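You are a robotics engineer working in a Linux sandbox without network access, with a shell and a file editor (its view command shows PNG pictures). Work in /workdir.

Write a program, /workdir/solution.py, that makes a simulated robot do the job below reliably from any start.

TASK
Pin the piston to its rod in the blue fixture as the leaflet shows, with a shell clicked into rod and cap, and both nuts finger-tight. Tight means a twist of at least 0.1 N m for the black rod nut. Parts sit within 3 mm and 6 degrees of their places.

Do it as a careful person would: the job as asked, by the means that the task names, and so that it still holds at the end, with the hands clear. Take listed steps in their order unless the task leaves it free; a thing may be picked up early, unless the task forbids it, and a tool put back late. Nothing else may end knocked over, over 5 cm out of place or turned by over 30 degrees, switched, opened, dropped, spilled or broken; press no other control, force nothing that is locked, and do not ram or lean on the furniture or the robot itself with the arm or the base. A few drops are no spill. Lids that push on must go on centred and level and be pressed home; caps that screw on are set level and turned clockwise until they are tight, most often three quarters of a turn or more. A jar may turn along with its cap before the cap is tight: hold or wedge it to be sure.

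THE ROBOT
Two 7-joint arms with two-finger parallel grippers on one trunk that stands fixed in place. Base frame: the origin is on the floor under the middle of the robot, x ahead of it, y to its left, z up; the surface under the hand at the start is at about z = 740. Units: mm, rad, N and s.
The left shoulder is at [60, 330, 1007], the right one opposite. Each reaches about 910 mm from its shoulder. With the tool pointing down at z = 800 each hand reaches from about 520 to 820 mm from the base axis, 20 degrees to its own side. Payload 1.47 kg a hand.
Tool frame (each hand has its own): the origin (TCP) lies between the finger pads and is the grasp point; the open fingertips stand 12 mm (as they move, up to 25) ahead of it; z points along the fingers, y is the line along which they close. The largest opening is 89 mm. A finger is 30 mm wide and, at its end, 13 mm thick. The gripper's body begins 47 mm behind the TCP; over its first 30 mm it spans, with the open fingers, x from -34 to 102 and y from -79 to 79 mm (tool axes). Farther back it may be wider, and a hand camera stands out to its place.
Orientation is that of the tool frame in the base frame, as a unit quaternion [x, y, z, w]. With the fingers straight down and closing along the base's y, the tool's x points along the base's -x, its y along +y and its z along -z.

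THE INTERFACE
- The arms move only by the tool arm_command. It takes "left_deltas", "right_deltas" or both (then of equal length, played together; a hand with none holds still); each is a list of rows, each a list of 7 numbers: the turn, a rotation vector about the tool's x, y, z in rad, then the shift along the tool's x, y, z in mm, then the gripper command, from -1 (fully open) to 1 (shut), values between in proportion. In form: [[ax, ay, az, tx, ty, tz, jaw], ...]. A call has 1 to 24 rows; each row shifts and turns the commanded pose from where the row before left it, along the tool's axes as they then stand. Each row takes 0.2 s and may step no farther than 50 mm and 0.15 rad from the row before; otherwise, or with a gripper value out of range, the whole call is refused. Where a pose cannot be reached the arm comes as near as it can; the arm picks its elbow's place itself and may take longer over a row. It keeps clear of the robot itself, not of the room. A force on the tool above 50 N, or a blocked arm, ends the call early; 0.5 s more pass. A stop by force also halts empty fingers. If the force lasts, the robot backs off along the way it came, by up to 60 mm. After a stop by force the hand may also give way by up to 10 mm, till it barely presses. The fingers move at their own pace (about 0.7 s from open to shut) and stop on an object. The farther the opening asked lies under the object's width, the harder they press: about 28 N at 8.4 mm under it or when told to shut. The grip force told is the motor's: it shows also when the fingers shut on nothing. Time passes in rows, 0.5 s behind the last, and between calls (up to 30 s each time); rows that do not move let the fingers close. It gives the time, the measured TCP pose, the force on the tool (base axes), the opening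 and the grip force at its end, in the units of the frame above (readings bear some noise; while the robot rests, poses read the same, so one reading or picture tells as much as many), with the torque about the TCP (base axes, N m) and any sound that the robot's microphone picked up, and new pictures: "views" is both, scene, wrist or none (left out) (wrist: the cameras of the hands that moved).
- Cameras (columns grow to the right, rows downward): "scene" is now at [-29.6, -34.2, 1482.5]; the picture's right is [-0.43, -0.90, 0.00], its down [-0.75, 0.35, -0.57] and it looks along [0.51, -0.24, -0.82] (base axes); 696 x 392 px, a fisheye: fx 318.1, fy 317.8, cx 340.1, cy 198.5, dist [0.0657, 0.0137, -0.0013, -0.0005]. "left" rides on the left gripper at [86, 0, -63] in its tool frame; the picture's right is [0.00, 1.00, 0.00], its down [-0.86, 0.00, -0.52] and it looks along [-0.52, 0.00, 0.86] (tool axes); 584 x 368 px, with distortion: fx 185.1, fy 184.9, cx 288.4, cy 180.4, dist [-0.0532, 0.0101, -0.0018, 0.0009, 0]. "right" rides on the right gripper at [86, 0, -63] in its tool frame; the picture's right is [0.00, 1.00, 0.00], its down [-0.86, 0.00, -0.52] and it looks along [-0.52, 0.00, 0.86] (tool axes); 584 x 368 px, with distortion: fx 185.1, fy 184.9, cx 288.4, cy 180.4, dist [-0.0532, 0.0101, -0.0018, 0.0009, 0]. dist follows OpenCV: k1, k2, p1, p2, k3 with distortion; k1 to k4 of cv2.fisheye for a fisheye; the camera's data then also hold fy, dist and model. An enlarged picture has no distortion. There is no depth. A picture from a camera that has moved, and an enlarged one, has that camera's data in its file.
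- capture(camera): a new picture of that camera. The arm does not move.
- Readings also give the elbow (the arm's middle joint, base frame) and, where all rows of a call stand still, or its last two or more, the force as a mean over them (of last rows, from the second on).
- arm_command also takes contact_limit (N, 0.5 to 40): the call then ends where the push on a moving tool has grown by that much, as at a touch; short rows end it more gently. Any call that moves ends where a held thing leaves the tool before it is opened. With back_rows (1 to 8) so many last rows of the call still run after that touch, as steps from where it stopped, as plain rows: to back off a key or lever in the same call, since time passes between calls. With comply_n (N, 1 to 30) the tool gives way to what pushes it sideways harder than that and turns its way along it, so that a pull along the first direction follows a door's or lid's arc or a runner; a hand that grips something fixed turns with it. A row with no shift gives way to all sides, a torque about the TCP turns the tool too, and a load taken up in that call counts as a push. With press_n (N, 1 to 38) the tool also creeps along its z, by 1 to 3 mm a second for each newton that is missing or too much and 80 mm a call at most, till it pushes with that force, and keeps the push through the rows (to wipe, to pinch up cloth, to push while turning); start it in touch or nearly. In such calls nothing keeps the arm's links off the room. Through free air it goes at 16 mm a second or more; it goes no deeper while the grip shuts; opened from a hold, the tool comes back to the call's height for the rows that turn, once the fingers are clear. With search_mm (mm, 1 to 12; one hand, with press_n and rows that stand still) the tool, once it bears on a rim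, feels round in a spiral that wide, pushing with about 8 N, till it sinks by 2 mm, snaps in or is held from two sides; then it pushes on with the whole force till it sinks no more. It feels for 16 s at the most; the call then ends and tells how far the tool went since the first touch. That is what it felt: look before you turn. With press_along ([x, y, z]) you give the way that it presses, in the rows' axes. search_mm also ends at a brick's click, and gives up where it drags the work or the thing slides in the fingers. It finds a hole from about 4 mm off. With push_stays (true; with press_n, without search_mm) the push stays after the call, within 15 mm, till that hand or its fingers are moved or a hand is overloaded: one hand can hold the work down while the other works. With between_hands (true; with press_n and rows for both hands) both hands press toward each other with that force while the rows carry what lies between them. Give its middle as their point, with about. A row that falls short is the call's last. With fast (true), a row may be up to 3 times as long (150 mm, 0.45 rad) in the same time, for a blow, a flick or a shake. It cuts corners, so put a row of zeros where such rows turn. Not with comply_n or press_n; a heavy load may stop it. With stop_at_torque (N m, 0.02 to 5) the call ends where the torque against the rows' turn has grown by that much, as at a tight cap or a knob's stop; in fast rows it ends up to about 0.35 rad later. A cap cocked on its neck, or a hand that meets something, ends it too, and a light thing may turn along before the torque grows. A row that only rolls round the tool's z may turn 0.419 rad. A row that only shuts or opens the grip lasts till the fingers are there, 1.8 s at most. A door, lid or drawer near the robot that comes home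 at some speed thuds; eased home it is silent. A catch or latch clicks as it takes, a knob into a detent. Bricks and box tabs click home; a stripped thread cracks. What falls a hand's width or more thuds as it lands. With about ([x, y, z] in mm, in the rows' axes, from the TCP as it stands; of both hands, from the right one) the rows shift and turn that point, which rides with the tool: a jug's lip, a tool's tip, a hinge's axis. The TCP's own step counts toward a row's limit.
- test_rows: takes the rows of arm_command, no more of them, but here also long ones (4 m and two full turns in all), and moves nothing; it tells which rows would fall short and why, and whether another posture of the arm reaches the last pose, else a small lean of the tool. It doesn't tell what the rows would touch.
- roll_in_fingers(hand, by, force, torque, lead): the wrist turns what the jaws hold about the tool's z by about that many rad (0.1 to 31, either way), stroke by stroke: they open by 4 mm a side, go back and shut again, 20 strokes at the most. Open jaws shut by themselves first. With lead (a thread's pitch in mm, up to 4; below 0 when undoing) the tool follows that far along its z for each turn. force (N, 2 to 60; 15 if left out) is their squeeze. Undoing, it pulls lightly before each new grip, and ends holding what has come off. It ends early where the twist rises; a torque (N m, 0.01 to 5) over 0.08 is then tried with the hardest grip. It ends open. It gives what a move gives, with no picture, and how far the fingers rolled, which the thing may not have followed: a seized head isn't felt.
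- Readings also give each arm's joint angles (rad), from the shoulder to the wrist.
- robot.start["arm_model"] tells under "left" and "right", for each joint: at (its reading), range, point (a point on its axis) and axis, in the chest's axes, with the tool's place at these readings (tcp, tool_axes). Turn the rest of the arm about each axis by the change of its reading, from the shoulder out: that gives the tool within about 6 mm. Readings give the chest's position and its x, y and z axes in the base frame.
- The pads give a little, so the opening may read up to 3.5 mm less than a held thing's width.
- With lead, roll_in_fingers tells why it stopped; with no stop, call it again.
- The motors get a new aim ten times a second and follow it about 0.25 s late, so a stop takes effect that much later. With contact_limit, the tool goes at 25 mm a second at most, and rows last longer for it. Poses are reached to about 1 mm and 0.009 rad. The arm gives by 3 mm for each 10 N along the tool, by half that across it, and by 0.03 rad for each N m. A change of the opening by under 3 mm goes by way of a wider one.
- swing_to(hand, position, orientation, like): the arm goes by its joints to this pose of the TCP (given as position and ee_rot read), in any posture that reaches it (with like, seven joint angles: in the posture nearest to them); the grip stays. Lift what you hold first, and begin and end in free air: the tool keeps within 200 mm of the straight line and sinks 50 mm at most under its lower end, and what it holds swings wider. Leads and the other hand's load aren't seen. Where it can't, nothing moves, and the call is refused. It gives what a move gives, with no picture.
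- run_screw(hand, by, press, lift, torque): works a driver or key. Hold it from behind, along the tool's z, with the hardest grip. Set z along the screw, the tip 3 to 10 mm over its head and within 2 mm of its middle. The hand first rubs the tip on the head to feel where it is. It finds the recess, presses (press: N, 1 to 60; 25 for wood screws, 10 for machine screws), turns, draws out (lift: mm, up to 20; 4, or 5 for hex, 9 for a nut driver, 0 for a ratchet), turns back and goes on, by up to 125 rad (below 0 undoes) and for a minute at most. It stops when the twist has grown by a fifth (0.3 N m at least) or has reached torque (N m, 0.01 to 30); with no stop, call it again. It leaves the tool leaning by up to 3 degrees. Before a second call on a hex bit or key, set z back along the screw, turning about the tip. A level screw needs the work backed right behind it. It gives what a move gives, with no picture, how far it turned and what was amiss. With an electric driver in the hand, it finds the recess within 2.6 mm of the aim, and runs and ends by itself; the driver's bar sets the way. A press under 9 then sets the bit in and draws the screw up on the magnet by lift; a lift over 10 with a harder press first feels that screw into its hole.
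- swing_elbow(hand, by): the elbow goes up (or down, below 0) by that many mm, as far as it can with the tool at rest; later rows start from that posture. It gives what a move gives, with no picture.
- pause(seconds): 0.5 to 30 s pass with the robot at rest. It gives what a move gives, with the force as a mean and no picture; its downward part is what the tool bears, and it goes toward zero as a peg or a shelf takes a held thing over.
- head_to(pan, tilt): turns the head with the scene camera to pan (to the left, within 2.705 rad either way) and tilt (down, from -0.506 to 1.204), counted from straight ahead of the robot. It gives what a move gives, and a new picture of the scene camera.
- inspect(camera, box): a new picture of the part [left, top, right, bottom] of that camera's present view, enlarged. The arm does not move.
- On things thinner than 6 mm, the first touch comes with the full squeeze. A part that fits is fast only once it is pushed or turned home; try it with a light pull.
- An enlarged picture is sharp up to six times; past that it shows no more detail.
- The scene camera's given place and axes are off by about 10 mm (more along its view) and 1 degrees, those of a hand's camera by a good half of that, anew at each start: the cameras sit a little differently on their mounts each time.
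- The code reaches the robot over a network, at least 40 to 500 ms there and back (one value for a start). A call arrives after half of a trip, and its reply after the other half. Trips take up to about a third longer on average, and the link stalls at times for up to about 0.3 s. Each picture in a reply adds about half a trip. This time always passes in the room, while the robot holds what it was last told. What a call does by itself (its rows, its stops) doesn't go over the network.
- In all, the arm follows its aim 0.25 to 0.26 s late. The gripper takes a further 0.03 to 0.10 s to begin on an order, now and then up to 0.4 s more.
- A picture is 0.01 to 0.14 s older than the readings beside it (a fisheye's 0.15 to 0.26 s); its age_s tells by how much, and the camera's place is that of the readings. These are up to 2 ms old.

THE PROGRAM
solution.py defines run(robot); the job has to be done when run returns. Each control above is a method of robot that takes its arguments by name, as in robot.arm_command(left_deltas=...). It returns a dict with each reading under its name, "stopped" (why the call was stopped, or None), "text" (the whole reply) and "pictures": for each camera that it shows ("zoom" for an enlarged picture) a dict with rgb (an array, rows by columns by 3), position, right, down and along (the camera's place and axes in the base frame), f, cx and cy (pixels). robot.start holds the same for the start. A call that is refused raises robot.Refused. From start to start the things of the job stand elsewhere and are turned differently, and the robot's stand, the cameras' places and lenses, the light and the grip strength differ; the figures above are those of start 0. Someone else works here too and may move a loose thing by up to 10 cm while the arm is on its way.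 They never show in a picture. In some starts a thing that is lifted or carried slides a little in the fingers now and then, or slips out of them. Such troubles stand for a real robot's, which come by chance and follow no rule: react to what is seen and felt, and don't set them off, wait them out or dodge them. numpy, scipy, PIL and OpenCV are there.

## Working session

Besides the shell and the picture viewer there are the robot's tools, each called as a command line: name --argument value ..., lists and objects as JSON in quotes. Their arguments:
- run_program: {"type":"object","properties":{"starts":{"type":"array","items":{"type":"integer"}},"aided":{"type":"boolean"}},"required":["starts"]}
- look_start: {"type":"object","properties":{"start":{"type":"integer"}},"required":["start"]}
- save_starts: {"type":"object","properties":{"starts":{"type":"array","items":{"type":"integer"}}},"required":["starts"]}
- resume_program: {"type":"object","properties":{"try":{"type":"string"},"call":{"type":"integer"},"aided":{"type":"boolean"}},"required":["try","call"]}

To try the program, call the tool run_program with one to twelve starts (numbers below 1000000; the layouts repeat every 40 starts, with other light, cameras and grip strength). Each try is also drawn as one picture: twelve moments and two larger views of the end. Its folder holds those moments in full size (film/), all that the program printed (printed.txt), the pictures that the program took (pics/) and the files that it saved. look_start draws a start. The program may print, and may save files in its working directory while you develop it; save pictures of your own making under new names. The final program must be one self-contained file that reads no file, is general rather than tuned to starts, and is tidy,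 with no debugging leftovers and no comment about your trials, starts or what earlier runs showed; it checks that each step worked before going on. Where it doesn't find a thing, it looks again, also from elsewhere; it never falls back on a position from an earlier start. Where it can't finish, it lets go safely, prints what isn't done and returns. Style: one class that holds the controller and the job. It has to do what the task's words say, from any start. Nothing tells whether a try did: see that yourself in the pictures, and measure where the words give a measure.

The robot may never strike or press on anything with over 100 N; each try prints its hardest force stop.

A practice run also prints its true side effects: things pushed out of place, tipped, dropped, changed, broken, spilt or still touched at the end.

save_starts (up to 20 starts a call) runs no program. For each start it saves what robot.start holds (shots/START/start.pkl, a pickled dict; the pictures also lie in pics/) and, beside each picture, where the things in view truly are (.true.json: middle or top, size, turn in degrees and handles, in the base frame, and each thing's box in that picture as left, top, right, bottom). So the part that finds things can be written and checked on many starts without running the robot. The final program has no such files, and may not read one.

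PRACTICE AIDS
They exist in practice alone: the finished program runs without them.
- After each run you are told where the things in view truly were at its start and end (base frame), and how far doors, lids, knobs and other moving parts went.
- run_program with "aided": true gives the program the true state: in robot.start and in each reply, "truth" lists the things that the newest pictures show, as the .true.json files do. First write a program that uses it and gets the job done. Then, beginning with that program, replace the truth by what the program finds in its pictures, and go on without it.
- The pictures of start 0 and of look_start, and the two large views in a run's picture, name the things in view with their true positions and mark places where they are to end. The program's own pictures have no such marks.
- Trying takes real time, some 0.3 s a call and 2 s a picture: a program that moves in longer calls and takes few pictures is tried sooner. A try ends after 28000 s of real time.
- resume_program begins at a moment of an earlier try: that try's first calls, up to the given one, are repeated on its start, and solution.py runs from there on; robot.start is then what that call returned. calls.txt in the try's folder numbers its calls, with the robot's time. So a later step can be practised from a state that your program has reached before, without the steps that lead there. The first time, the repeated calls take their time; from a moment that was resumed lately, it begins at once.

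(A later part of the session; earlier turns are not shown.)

```bash
cd /workdir && ls -la . src dev && wc -l src/*.py && cat src/a_geometry.py src/b_models.py
```

```text
.:
total 128
drwxr-xr-x  8 agent agent  4096 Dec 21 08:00 .
drwxr-xr-x 22 root  root   4096 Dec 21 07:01 ..
drwxr-xr-x  2 agent agent  4096 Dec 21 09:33 dev
-rw-r--r--  1 agent agent   561 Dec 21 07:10 lay.py
drwxr-xr-x  2 agent agent  4096 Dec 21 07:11 pics
drwxr-xr-x 38 agent agent  4096 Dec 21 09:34 runs
drwxr-xr-x 42 agent agent  4096 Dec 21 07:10 shots
-rw-r--r--  1 agent agent 85928 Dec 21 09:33 solution.py
drwxr-xr-x  2 agent agent  4096 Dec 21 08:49 src
drwxr-xr-x  3 agent agent  4096 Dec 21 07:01 start0

dev:
total 188
drwxr-xr-x 2 agent agent 4096 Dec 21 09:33 .
drwxr-xr-x 8 agent agent 4096 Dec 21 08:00 ..
-rw-r--r-- 1 agent agent 1501 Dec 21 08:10 armview.py
-rw-r--r-- 1 agent agent 2162 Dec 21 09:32 b1.py
-rw-r--r-- 1 agent agent 3056 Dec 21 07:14 base.py
-rw-r--r-- 1 agent agent  353 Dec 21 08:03 build.py
-rw-r--r-- 1 agent agent 5121 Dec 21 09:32 bundle.py
-rw-r--r-- 1 agent agent 3508 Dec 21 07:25 dimfit.py
-rw-r--r-- 1 agent agent  797 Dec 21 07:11 e1.py
-rw-r--r-- 1 agent agent 1416 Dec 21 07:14 e2.py
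-rw-r--r-- 1 agent agent 2156 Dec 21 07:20 e3.py
-rw-r--r-- 1 agent agent 2895 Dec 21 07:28 e4.py
-rw-r--r-- 1 agent agent  582 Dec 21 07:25 f1.py
-rw-r--r-- 1 agent agent  905 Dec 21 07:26 f2.py
-rw-r--r-- 1 agent agent  845 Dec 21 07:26 f3.py
-rw-r--r-- 1 agent agent 1550 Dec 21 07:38 f4.py
-rw-r--r-- 1 agent agent 1400 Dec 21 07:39 f5.py
-rw-r--r-- 1 agent agent 1368 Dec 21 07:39 f6.py
-rw-r--r-- 1 agent agent 1666 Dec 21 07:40 f7.py
-rw-r--r-- 1 agent agent 1446 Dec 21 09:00 fake.py
-rw-r--r-- 1 agent agent 1862 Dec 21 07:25 fix.pkl
-rw-r--r-- 1 agent agent 1869 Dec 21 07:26 fix2.pkl
-rw-r--r-- 1 agent agent 5900 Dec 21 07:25 geo.py
-rw-r--r-- 1 agent agent 6188 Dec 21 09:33 harness.py
-rw-r--r-- 1 agent agent 1182 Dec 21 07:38 he17.pkl
-rw-r--r-- 1 agent agent  825 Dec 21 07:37 k1.py
-rw-r--r-- 1 agent agent 1095 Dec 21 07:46 k2.py
-rw-r--r-- 1 agent agent 1562 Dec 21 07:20 kin.py
-rw-r--r-- 1 agent agent 2773 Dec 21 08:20 lib.py
-rw-r--r-- 1 agent agent 4010 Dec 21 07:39 models.py
-rw-r--r-- 1 agent agent  657 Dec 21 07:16 mont.py
-rw-r--r-- 1 agent agent 1529 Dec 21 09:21 off.py
-rw-r--r-- 1 agent agent 2111 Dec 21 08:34 p_all.py
-rw-r--r-- 1 agent agent 2154 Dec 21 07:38 parts.pkl
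-rw-r--r-- 1 agent agent  634 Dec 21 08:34 plib.py
-rw-r--r-- 1 agent agent  161 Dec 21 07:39 room.txt
-rw-r--r-- 1 agent agent  711 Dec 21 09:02 t_all.py
-rw-r--r-- 1 agent agent  830 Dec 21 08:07 t_collect.py
-rw-r--r-- 1 agent agent 1016 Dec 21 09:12 t_creep.py
-rw-r--r-- 1 agent agent 1141 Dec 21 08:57 t_prec.py
-rw-r--r-- 1 agent agent 1042 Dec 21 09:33 t_ref.py
-rw-r--r-- 1 agent agent 1731 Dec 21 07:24 tri.py
-rw-r--r-- 1 agent agent  228 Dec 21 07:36 v4.py
-rw-r--r-- 1 agent agent 1289 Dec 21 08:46 why.py

src:
total 96
drwxr-xr-x 2 agent agent  4096 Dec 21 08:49 .
drwxr-xr-x 8 agent agent  4096 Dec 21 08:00 ..
-rw-r--r-- 1 agent agent 10240 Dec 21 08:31 a_geometry.py
-rw-r--r-- 1 agent agent 11943 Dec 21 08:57 b_models.py
-rw-r--r-- 1 agent agent 14680 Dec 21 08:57 c_vision.py
-rw-r--r-- 1 agent agent  7074 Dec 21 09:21 d_arm.py
-rw-r--r-- 1 agent agent 19721 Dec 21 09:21 e_job.py
-rw-r--r-- 1 agent agent 10297 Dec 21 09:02 f_handling.py
-rw-r--r-- 1 agent agent  4743 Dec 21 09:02 g_steps.py
  231 src/a_geometry.py
  218 src/b_models.py
  267 src/c_vision.py
  121 src/d_arm.py
  362 src/e_job.py
  197 src/f_handling.py
  111 src/g_steps.py
 1507 total
"""Pins the piston to its rod in the blue fixture, clicks in both shells, fits the cap and tightens the nuts.

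The right arm does the work. Its camera is calibrated on the fixture and on its own fingers, parts are located by
fitting the edges of their models to enlarged pictures, and every grip and way is checked against a box model of
the bench. Poses are 4 x 4 matrices; lengths are in mm.
"""
from functools import lru_cache
from types import SimpleNamespace as Record

import cv2
import numpy as np
from numpy.linalg import inv, norm
from scipy.spatial.transform import Rotation

X, Y, Z = 0, 1, 2


# ---------------------------------------------------------------- poses

def frame(position=(0, 0, 0), axes=np.eye(3)):
    pose = np.eye(4)
    pose[:3, :3], pose[:3, 3] = axes, position
    return pose


def squared(position, axes):
    """The pose with these x, y and z axes, made exactly square."""
    return frame(position, Rotation.from_matrix(np.transpose(axes)).as_matrix())


def shift(x=0, y=0, z=0):
    return frame((x, y, z))


def twist(step):
    return frame(step[:3], Rotation.from_rotvec(step[3:]).as_matrix())


def untwist(pose):
    return np.r_[pose[:3, 3], Rotation.from_matrix(pose[:3, :3]).as_rotvec()]


def turn(axis, degrees):
    return twist(np.eye(6)[3 + axis] * np.radians(degrees))


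def apply(pose, points):
    return np.asarray(points, float) @ pose[:3, :3].T + pose[:3, 3]


def offset(a, b):
    """Distance in mm and angle in degrees between two poses."""
    step = untwist(inv(a) @ b)
    return norm(step[:3]), np.degrees(norm(step[3:]))


def hand_axes(azimuth, tilt):
    """Tool pointing down with its camera toward the azimuth, then tilted to point that way."""
    return turn(Z, azimuth) @ turn(Y, -tilt) @ turn(X, 180)


def densify(ways, step, angle=0.12):
    """Fills ways (count x corners x 4 x 4) with poses no farther apart than step and angle."""
    poses = [ways[:, 0]]
    for a, b in zip(ways.swapaxes(0, 1)[:-1], ways.swapaxes(0, 1)[1:]):
        slide = b[:, :3, 3] - a[:, :3, 3]
        spin = Rotation.from_matrix(a[:, :3, :3].swapaxes(1, 2) @ b[:, :3, :3]).as_rotvec()
        count = int(max(norm(slide, axis=1).max() / step, norm(spin, axis=1).max() / angle)) + 1
        for share in np.arange(1, count + 1) / count:
            pose = a.copy()
            pose[:, :3, :3] = a[:, :3, :3] @ Rotation.from_rotvec(share * spin).as_matrix()
            pose[:, :3, 3] += share * slide
            poses.append(pose)
    return np.stack(poses, 1)


# ---------------------------------------------------------------- boxes, for keeping clear of things

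def block(x0, x1, y0, y1, z0, z1, pose=np.eye(4), margin=0):
    low, high = np.array([x0, y0, z0], float), np.array([x1, y1, z1], float)
    return pose @ frame((low + high) / 2), abs(high - low) / 2 + margin


def block_pair(x0, x1, y0, y1, z0, z1, margin=0):
    return [block(x0, x1, side * y0, side * y1, z0, z1, margin=margin) for side in (1, -1)]


def blocks(items):
    return Record(pose=np.array([pose for pose, _ in items]), half=np.array([half for _, half in items]))


def gather(placed):
    """One set of boxes from (boxes, pose) pairs."""
    return Record(pose=np.concatenate([pose @ boxes.pose for boxes, pose in placed]),
                  half=np.concatenate([boxes.half for boxes, _ in placed]))


def point_distance(points, boxes):
    """Distance of every point (... x 3) from every box (last axis of the result)."""
    axes = boxes.pose[:, :3, :3]
    local = points @ axes.transpose(1, 0, 2).reshape(3, -1) - (boxes.pose[:, None, :3, 3] @ axes).ravel()
    beyond = np.maximum(abs(local) - boxes.half.ravel(), 0).reshape(*points.shape[:-1], -1, 3)
    return np.sqrt(np.einsum('...i,...i', beyond, beyond))


def separation(pose_a, half_a, pose_b, half_b):
    """Widest gap between paired boxes along any separating axis; negative where they overlap."""
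    axes_a = pose_a[:, :3, :3].swapaxes(1, 2)
    rotation = axes_a @ pose_b[:, :3, :3]
    centre = (axes_a @ (pose_b[:, :3, 3] - pose_a[:, :3, 3])[..., None])
    own, other = np.broadcast_to(np.eye(3), rotation.shape), rotation.swapaxes(1, 2)
    axes = np.concatenate([own, other, np.cross(own[:, :, None], other[:, None]).reshape(-1, 9, 3)], 1)
    length = norm(axes, axis=2)
    gaps = (abs(axes @ centre) - abs(axes) @ half_a[..., None] - abs(axes @ rotation) @ half_b[..., None])[..., 0]
    return np.where(length > 1e-3, gaps / np.maximum(length, 1e-3), -np.inf).max(1)


def clearance(poses, moving, fixed, far=20.0):
    """Least gap (up to far) between the moving boxes, put at each of the poses, and the fixed ones."""
    flat = poses.reshape(-1, 4, 4)
    least = np.full(len(flat), float(far))
    for first in range(0, len(flat), 500):
        placed = flat[first:first + 500, None] @ moving.pose
        reach = norm(moving.half, axis=1)[:, None] + far
        which, a, b = np.nonzero(point_distance(placed[..., :3, 3], fixed) < reach)
        gaps = separation(placed[which, a], moving.half[a], fixed.pose[b], fixed.half[b])
        np.minimum.at(least, first + which, gaps)
    return least.reshape(poses.shape[:-2])


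# ---------------------------------------------------------------- meshes, for finding things in pictures

def loft(rings, closed=False):
    """Skin over equally long rings of points; open ends get lids."""
    rings = np.asarray(rings, float)
    count, size = rings.shape[:2]
    faces = []
    for i in range(count if closed else count - 1):
        for j in range(size):
            a, b = i * size + j, i * size + (j + 1) % size
            c, d = (i + 1) % count * size + (j + 1) % size, (i + 1) % count * size + j
            faces += [(a, b, c), (a, c, d)]
    if not closed:
        last = (count - 1) * size
        for j in range(1, size - 1):
            faces += [(0, j + 1, j), (last, last + j, last + j + 1)]
    points, faces = rings.reshape(-1, 3), np.array(faces)
    return points, faces if np.linalg.det(points[faces]).sum() > 0 else faces[:, ::-1]


def prism(outline, axis, low, high):
    return loft([np.insert(np.array(outline, float), axis, level, axis=1) for level in (low, high)])


def cuboid(x0, x1, y0, y1, z0, z1):
    return prism([(x0, y0), (x1, y0), (x1, y1), (x0, y1)], Z, z0, z1)


def lathe(profile, axis, centre=(0, 0), arc=None, count=24):
    """A closed (radius, height) profile turned about an axis."""
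    radius, height = np.array(profile, float).T
    angles = np.linspace(*np.radians(arc), count + 1) if arc else np.arange(count) * 2 * np.pi / count
    return loft([np.insert(np.outer(radius, (np.cos(a), np.sin(a))) + centre, axis, height, axis=1)
                 for a in angles], closed=not arc)


def tube(inner, outer, low, high, axis, centre=(0, 0), arc=None, count=24):
    return lathe([(inner, low), (outer, low), (outer, high), (inner, high)], axis, centre, arc, count)


def post(profile, centre=(0, 0), count=16):
    """An upright solid with the given (radius, height) sections."""
    angles = np.arange(count) * 2 * np.pi / count
    circle = np.c_[np.cos(angles), np.sin(angles)]
    return loft([np.insert(radius * circle + centre, Z, height, axis=1) for radius, height in profile])


def band(pairs, half_width):
    """A solid between pairs of (y, z) points, reaching half_width to both sides along x."""
    return loft([[(-half_width, *a), (half_width, *a), (half_width, *b), (-half_width, *b)] for a, b in pairs])


def mirrored(pieces, axis):
    flip = np.where(np.arange(3) == axis, -1.0, 1.0)
    return pieces + [(points * flip, faces[:, ::-1]) for points, faces in pieces]


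def mesh(pieces):
    """Joins pieces and lists their edges, each with the two faces that meet in it."""
    starts = np.cumsum([0] + [len(points) for points, _ in pieces])
    points = np.concatenate([points for points, _ in pieces])
    faces = np.concatenate([faces + start for (_, faces), start in zip(pieces, starts)])
    normals = np.cross(points[faces[:, 1]] - points[faces[:, 0]], points[faces[:, 2]] - points[faces[:, 0]])
    normals /= np.maximum(norm(normals, axis=1), 1e-9)[:, None]
    sides = np.concatenate([faces[:, [0, 1]], faces[:, [1, 2]], faces[:, [2, 0]]])
    order = np.argsort(sides.min(1) * len(points) + sides.max(1), kind='stable')
    edges, meeting = sides[order][::2], (order % len(faces)).reshape(-1, 2)
    bend = (normals[meeting[:, 0]] * normals[meeting[:, 1]]).sum(1)
    keep = bend < 0.9999
    return Record(points=points, faces=faces, normals=normals, edges=edges[keep], meeting=meeting[keep],
                  sharp=bend[keep] < 0.8, level=(normals * points[faces[:, 0]]).sum(1))


def hidden(shape, eye, points):
    """Which of the points the shape hides from the eye."""
    corners = shape.points[shape.faces[shape.normals @ eye > shape.level + 1e-3]] - eye
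    sides = np.cross(corners[:, [1, 2, 0]], corners[:, [2, 0, 1]])
    sides /= np.minimum((sides[:, 0] * corners[:, 0]).sum(1), -1e-6)[:, None, None]
    rays = (points - eye).T.astype(np.float32)
    a, b, c = (sides[:, i].astype(np.float32) @ rays for i in range(3))
    return ((np.minimum(np.minimum(a, b), c) > 0) & (a + b + c > 1 + 0.4 / norm(rays, axis=0))).any(0)


def outline(shape, pose, eye, step, screens=()):
    """Points and directions along the edges that the eye sees past the screens, which are (shape, pose) pairs."""
    local_eye = apply(inv(pose), eye)
    first, second = (shape.normals @ local_eye > shape.level)[shape.meeting].T
    edges = shape.edges[(first != second) | (shape.sharp & first)]
    start = shape.points[edges[:, 0]]
    span = shape.points[edges[:, 1]] - start
    length = norm(span, axis=1)
    count = (length / step + np.arange(len(edges)) * 0.618 % 1).astype(int)
    which = np.repeat(np.arange(len(edges)), count)
    share = (np.arange(len(which)) - (np.cumsum(count) - count)[which] + 0.5) / count[which]
    points = apply(pose, start[which] + share[:, None] * span[which])
    directions = span[which] / length[which, None] @ pose[:3, :3].T
    for screen, place in [(shape, pose), *screens]:
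        back = inv(place)
        seen = ~hidden(screen, apply(back, eye), apply(back, points))
        points, directions = points[seen], directions[seen]
    return points, directions


# ---------------------------------------------------------------- the hand

CAMERA = shift(86, 0, -63) @ turn(Y, -31.231) @ turn(Z, 90)
WIDEST = 89.0


def fingertip(gap):
    """How far the fingertips stand ahead of the TCP at this opening."""
    return np.sqrt(54.7 ** 2 - (gap / 2 - 9.2) ** 2) - 29.85


@lru_cache(maxsize=None)
def hand_boxes(gap):
    y, tip = gap / 2, fingertip(gap)
    return blocks([
        *block_pair(-15.3, 15.3, y, y + 7.1, tip - 42, tip),
        *block_pair(-8, 8, y + 6, y + 14, tip - 42, tip - 7),
        *block_pair(-15, 15, y + 3, y + 19, tip - 47, tip - 37, margin=1),
        *block_pair(-15, 15, y + 3, y + 28, tip - 64, tip - 47, margin=2),
        *block_pair(-8, 8, 52, 79, -85, -38, margin=3),
        block(-22, 22, -54, 54, -75, -45, margin=3), block(-30, 30, -54, 54, -110, -75, margin=3),
        block(-36, 36, -54, 54, -150, -110, margin=3),
        block(-57, -30, -16, 16, -122, -80, margin=4),
        block(-14, 14, -16, 16, -28, 2, frame((83.5, 0, -70)) @ turn(Y, -38), margin=5),
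        block(-6, 6, -6, 6, -70, 0, frame((88, 0, -88)) @ turn(Y, 54), margin=4)])


@lru_cache(maxsize=64)
def finger_shapes(gap):
    """The finger plates, to be seen, and all of the hand that can hide things from its camera."""
    y, tip = gap / 2, fingertip(gap)

    def plate(half, back, short, corner, y0, y1):
        end = tip - short
        return prism([(-half, tip - back), (half, tip - back), (half, end - corner), (half - corner, end),
                      (corner - half, end), (-half, end - corner)], Y, y + y0, y + y1)

    plates = mirrored([plate(15.7, 39.4, 0, 2.2, 2.15, 7.15), plate(14.63, 38.3, 1.1, 1.9, 0.16, 2.15),
                       plate(7.5, 39.4, 7.2, 4, 7.15, 14.1)], Y)
    links = mirrored([cuboid(-16, 16, y + 1, y + 30, tip - 66, tip - 35), cuboid(-9, 9, 50, 80, -85, -37)], Y)
    links.append(cuboid(-24, 24, -56, 56, -80, -43))
    around = mirrored([cuboid(-16.1, 16.1, y - 0.2, y + 7.7, tip - 42, tip + 0.4),
                       cuboid(-8.5, 8.5, y + 6, y + 14.6, tip - 42, tip - 6.7)], Y)
    return Record(plates=mesh(plates), links=mesh(links), whole=mesh(around + links))


# ---------------------------------------------------------------- the bench, in the fixture's frame
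# Its origin lies on the table under the assembled rod; x runs along the pin, toward the upright.

TABLE = 740.0
MAT = (-283, 112, -204, 235)
HOLDER = shift(-138.5, -100.5)
PISTON_SEAT, PIN_SEAT, ROD_SEAT = shift(z=3), shift(z=31), shift(z=153)
STUD_SPREAD, STUD_LENGTH, CAP_HEIGHT = 32.0, 41.5, 26.5

FIXTURE = Record(
    shape=mesh([
        *mirrored([cuboid(-14.8, 41.45, 24, 37.55, 125.9, 134.7),
                   *mirrored([prism([(10, 134.7), (15.1, 134.7), (15.1, 143.1), (11.8, 143.1), (10, 138)],
                                    Y, 24.7, 38)], X),
                   prism([(-34, 41.9), (-14.4, 36.5), (31.7, 36.5), (31.7, 46), (-34, 46)], Z, 3.1, 12.7)], Y),
        cuboid(-39.3, 73.6, -58, 58, 0, 3.1), prism([(-58.2, 0), (-39.3, 0), (-39.3, 3.1)], Y, -40.2, 40.2),
        cuboid(41.45, 56.9, -37.55, 37.55, 3.1, 134.7), cuboid(31.5, 41.45, -11.75, 11.75, 23.15, 42.1),
        cuboid(41.35, 41.45, -30.4, 30.4, 78.9, 99.4)]),
    boxes=blocks([block(-59, 74, -58.5, 58.5, 0, 3.3), block(41.7, 57.5, -38, 38, 0, 135),
                  block(31, 42, -12, 12, 23, 45), *block_pair(-15, 42, 24, 38, 126.5, 135),
                  *block_pair(-15.3, 15.3, 24, 38, 135, 144), *block_pair(-35, 32, 36.5, 46.5, 0, 12.7)]))

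PIN_HOLDER = Record(
    shape=mesh([cuboid(-12, 12, -26, 26, 0, 5), cuboid(-12, 12, -9.5, 9.5, 5, 24.7)]),
    boxes=blocks([block(-12, 12, -26, 26, 0, 8), block(-12, 12, -10.5, 10.5, 0, 24.7)]))

SURROUNDINGS = blocks([
    block(-295, 400, -400, 900, -100, 0),                                  # table
    block(-900, 600, -400, -227, -100, 900),                               # side wall
    block(123, 400, -400, 900, 0, 85),                                     # ledge
    block(0, 100, -400, 900, -20, 500, shift(130, 0, 85) @ turn(Y, 35)),   # leaflets
    block(43, 125, 278, 900, 0, 118), block(-50, 8, 337, 900, 0, 50),      # next station
    block(-46, -14, 318, 340, 0, 8), block(-290, -76, 277, 900, 0, 16)])


# ---------------------------------------------------------------- the parts
# In each part's frame x runs along its bore (the nut's runs along z) and z points up as it stands in the fixture;
# cap and shell are drawn hollow side up.

def grips(closing, width, centre, tilts, depths, cost=0.0, name=''):
    """Grips that close along an axis on a centre, tilted about that axis, with the tips so deep past the centre."""
    found = []
    for tilt in tilts:
        for rank, depth in enumerate(depths):
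            for side in (0, 180):
                pose = (frame(centre) @ closing @ hand_axes(0, tilt) @ turn(Z, side)
                        @ shift(z=depth - fingertip(width)))
                found.append(Record(pose=pose, width=width, opening=min(WIDEST, width + 11.0),
                                    cost=cost + 0.4 * rank, name=name))
    return found


def corner_grips(closing, width, point, tilts, cost):
    """Tilted grips for things that lie low: the lower corners of the fingertips come to the point."""
    found = []
    for tilt in tilts:
        along = 8 * np.cos(np.radians(tilt)) * np.sign(tilt), 0, 15 * abs(np.sin(np.radians(tilt)))
        found += grips(closing, width, point + apply(closing, along), (tilt,), (0,), cost)
    return found


def part_kind(pieces, boxes, rests, offered, symmetry=(0, 180), colour='steel', spots=4):
    """A kind of part, with those of the offered grips for which the hand stays clear of the part itself."""
    boxes = blocks(boxes)
    fitting = [grip for grip in offered
               if clearance(grip.pose @ np.array([shift(z=-back) for back in (0, 20, 40)]),
                            hand_boxes(grip.opening), boxes).min() > 1]
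    shape = mesh(pieces)
    low, high = shape.points.min(0), shape.points.max(0)
    return Record(shape=shape, boxes=boxes, grips=fitting, symmetry=np.array([turn(Z, a) for a in symmetry]),
                  rests=[shift(z=-apply(rest, shape.points)[:, Z].min()) @ rest for rest in rests],
                  middle=(low + high) / 2, size=norm(high - low), colour=colour, spots=spots)


def headings(kind, rest, step):
    """The turns about the vertical that give a part, resting this way, all of its different poses."""
    span = 360 / len(kind.symmetry) if abs(rest[Z, Z]) > 0.9 else 360
    return np.linspace(0, span, int(np.ceil(span / step)), endpoint=False)


ALONG_X, ALONG_Y = turn(Z, 90), np.eye(4)
UPRIGHT, ON_FACE, OVERTURNED = np.eye(4), turn(Y, 90), turn(Y, 180)
ALL_ROUND = range(-180, 180, 10)
SHELL = tube(19.7, 21.7, -8.5, 8.5, X, arc=(181, 359), count=20)


def piston_kind():
    crown = lathe([(0.1, 0), (36, 0), (36, 16), (28.8, 16), (28.8, 11.6), (0.1, 11.6)], Z, count=36)
    skirts = mirrored([tube(32.2, 36, 16, 49.5, Z, arc=(48.4, 131.6), count=10)], Y)
    bosses = mirrored([tube(9.5, 14.5, 11, 30, X, (0, 27.7)),
                       *mirrored([cuboid(19.6, 23.5, 11, 26, 11.6, 43.3)], Y)], X)
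    boxes = [block(-36, 36, -9.7, 9.7, 0, 16, turn(Z, a)) for a in range(0, 180, 30)]
    boxes += [block(-24, 24, -36, 36, 16, 49.5), block(-30.5, 30.5, -14.5, 14.5, 16, 42.5)]
    offered = grips(ALONG_Y, 72, (0, 0, 34), ALL_ROUND, (13, 9), name='skirts')
    for angle in (-30, -15, 15, 30):
        offered += grips(turn(Z, angle), 72, (0, 0, 34), range(-45, 46, 15), (18, 12), cost=1.5)
    for angle in range(45, 136, 15):
        offered += grips(turn(Z, angle), 72, (0, 0, 10), (-30, -15, 0, 15, 30), (3, -2), cost=2.5)
    for grip in offered:
        grip.opening = 87.0
    return part_kind([crown, *skirts, *bosses], boxes, [UPRIGHT], offered)


def rod_kind():
    def arc(radius, angle):
        return radius * np.cos(angle), -radius * np.sin(angle)

    corner = np.arcsin(18 / 29)
    pairs = [((22, 0), (40, 0)), (arc(22, corner / 3), (40, -18)), (arc(22, corner * 2 / 3), (31, -18))]
    pairs += [(arc(22, a), arc(29, a)) for a in np.linspace(corner, np.pi / 2, 6)]
    pairs += [((-a[0], a[1]), (-b[0], b[1])) for a, b in pairs[-2::-1]]
    stud = post([(3.6, 0), (3.6, STUD_LENGTH - 1), (2.6, STUD_LENGTH)], (0, STUD_SPREAD), 12)
    pieces = [band(pairs, 10), tube(9.35, 13.5, -9.5, 9.5, X, (0, -122), count=20), *mirrored([stud], Y),
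              prism([(-13, -23), (13, -23), (8.1, -116), (-8.1, -116)], X, -6.7, 6.7)]
    boxes = [*block_pair(-10, 10, 22, 40, -18, 0), block(-10, 10, -22, 22, -29, -21),
             block(-6.7, 6.7, -12.7, 12.7, -109, -29), block(-9.5, 9.5, -13.5, 13.5, -135.5, -108.5),
             *block_pair(-4, 4, 28, 36, 0, STUD_LENGTH)]
    offered = grips(ALONG_Y, 80, (0, 0, -9), [s * t for t in range(40, 145, 5) for s in (1, -1)], (8, 4, 1),
                    name='ends')
    offered += grips(ALONG_Y, 23, (0, 0, -52), [s * t for t in range(30, 160, 10) for s in (1, -1)], (8, 4, 0),
                     cost=0.5)
    return part_kind(pieces, boxes, [ON_FACE], offered)


def cap_kind(lined=False):
    bore = [(22 * np.cos(a), -22 * np.sin(a)) for a in np.linspace(0, np.pi, 17)]
    pairs = [((y, z), (y, -29 if abs(y) < 21.9 else -CAP_HEIGHT)) for y, z in [(40, 0), *bore, (-40, 0)]]
    holes = [post([(4.4, z - 0.05), (4.4, z + 0.05)], (0, STUD_SPREAD)) for z in (0, -CAP_HEIGHT)]
    boxes = [*block_pair(-10, 10, 22, 40, -CAP_HEIGHT, 0), block(-10, 10, -22, 22, -29, -21)]
    offered = grips(ALONG_Y, 80, (0, 0, -11), range(-70, 71, 10), (9, 4, 0))
    offered += grips(ALONG_Y, 80, (0, 0, -18), range(80, 281, 10), (9, 4, 0))
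    offered += grips(ALONG_X, 20, (0, 0, -20), (-20, 0, 20), (7, 2), cost=0.5)
    offered += corner_grips(ALONG_X, 20, (0, 28, -23), range(-60, 61, 10), 2)
    offered += grips(ALONG_X, 20, (0, 0, -20), (160, 180, 200), (10, 5))
    return part_kind([band(pairs, 10), *mirrored(holes, Y), *[SHELL] * lined], boxes, [UPRIGHT, ON_FACE, OVERTURNED],
                     offered, colour='both' if lined else 'steel', spots=6)


def shell_kind():
    offered = grips(ALONG_X, 17, (0, 0, -20.4), (0,), (0,), name='edges')
    offered += corner_grips(ALONG_X, 17, (0, 0, -20.4), (15, 30, 45), 1)
    offered += grips(ALONG_Y, 43, (0, 0, -3), range(-180, 180, 15), (7, 3), cost=2.5)
    return part_kind([SHELL], [block(-8.5, 8.5, -21.7, 21.7, -21.7, 0)], [UPRIGHT, ON_FACE, OVERTURNED], offered,
                     colour='copper')


def pin_kind():
    body = lathe([(5.8, -28), (7.8, -28), (9, -26.8), (9, 26.8), (7.8, 28), (5.8, 28)], X)
    offered = grips(ALONG_Y, 18, (0, 0, 0), (-30, 0, 30), (7, 2, -1), cost=1)
    for tilt in range(10, 65, 5):
        for x, cost in ((-29, 0), (-32, 0.7), (-35, 1.4)):
            offered += grips(ALONG_Y, 18, (x, 0, 0), (tilt,), (9, 5, 2), cost, name='end')
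    return part_kind([body], [block(-28, 28, -9, 9, -9, 9)], [UPRIGHT], offered)


def pin_pushes():
    """Ways of pushing the pin's near end with a corner of the shut fingertips."""
    return [Record(pose=shift(-28, 0, -1) @ hand_axes(0, tilt) @ shift(-14.3, 0, 0.7 - fingertip(0)) @ turn(Z, side),
                   width=0.0, opening=0.0, cost=abs(tilt - 40) / 20) for tilt in range(20, 65, 5) for side in (0, 180)]


def nut_kind():
    pieces = [post([(8.5, 0), (8.5, 2.2)], count=20), post([(7.5, 2.2), (7.5, 10.5)], count=6),
              post([(4.3, 10.45), (4.3, 10.55)]), post([(4.3, -0.05), (4.3, 0.05)])]
    offered = []
    for angle in range(-24, 25, 8):
        offered += grips(turn(Z, angle), 13, (0, 0, 4.5), (0,), (0,), cost=abs(angle) / 10, name='flats')
        offered += corner_grips(turn(Z, angle), 13, (0, 0, 2.5), range(15, 61, 9), 1 + abs(angle) / 10)
    return part_kind(pieces, [block(-8.5, 8.5, -8.5, 8.5, 0, 2.2), block(-7.5, 7.5, -7, 7, 0, 10.5)],
                     [UPRIGHT, OVERTURNED], offered, symmetry=range(0, 360, 60), spots=12)
```

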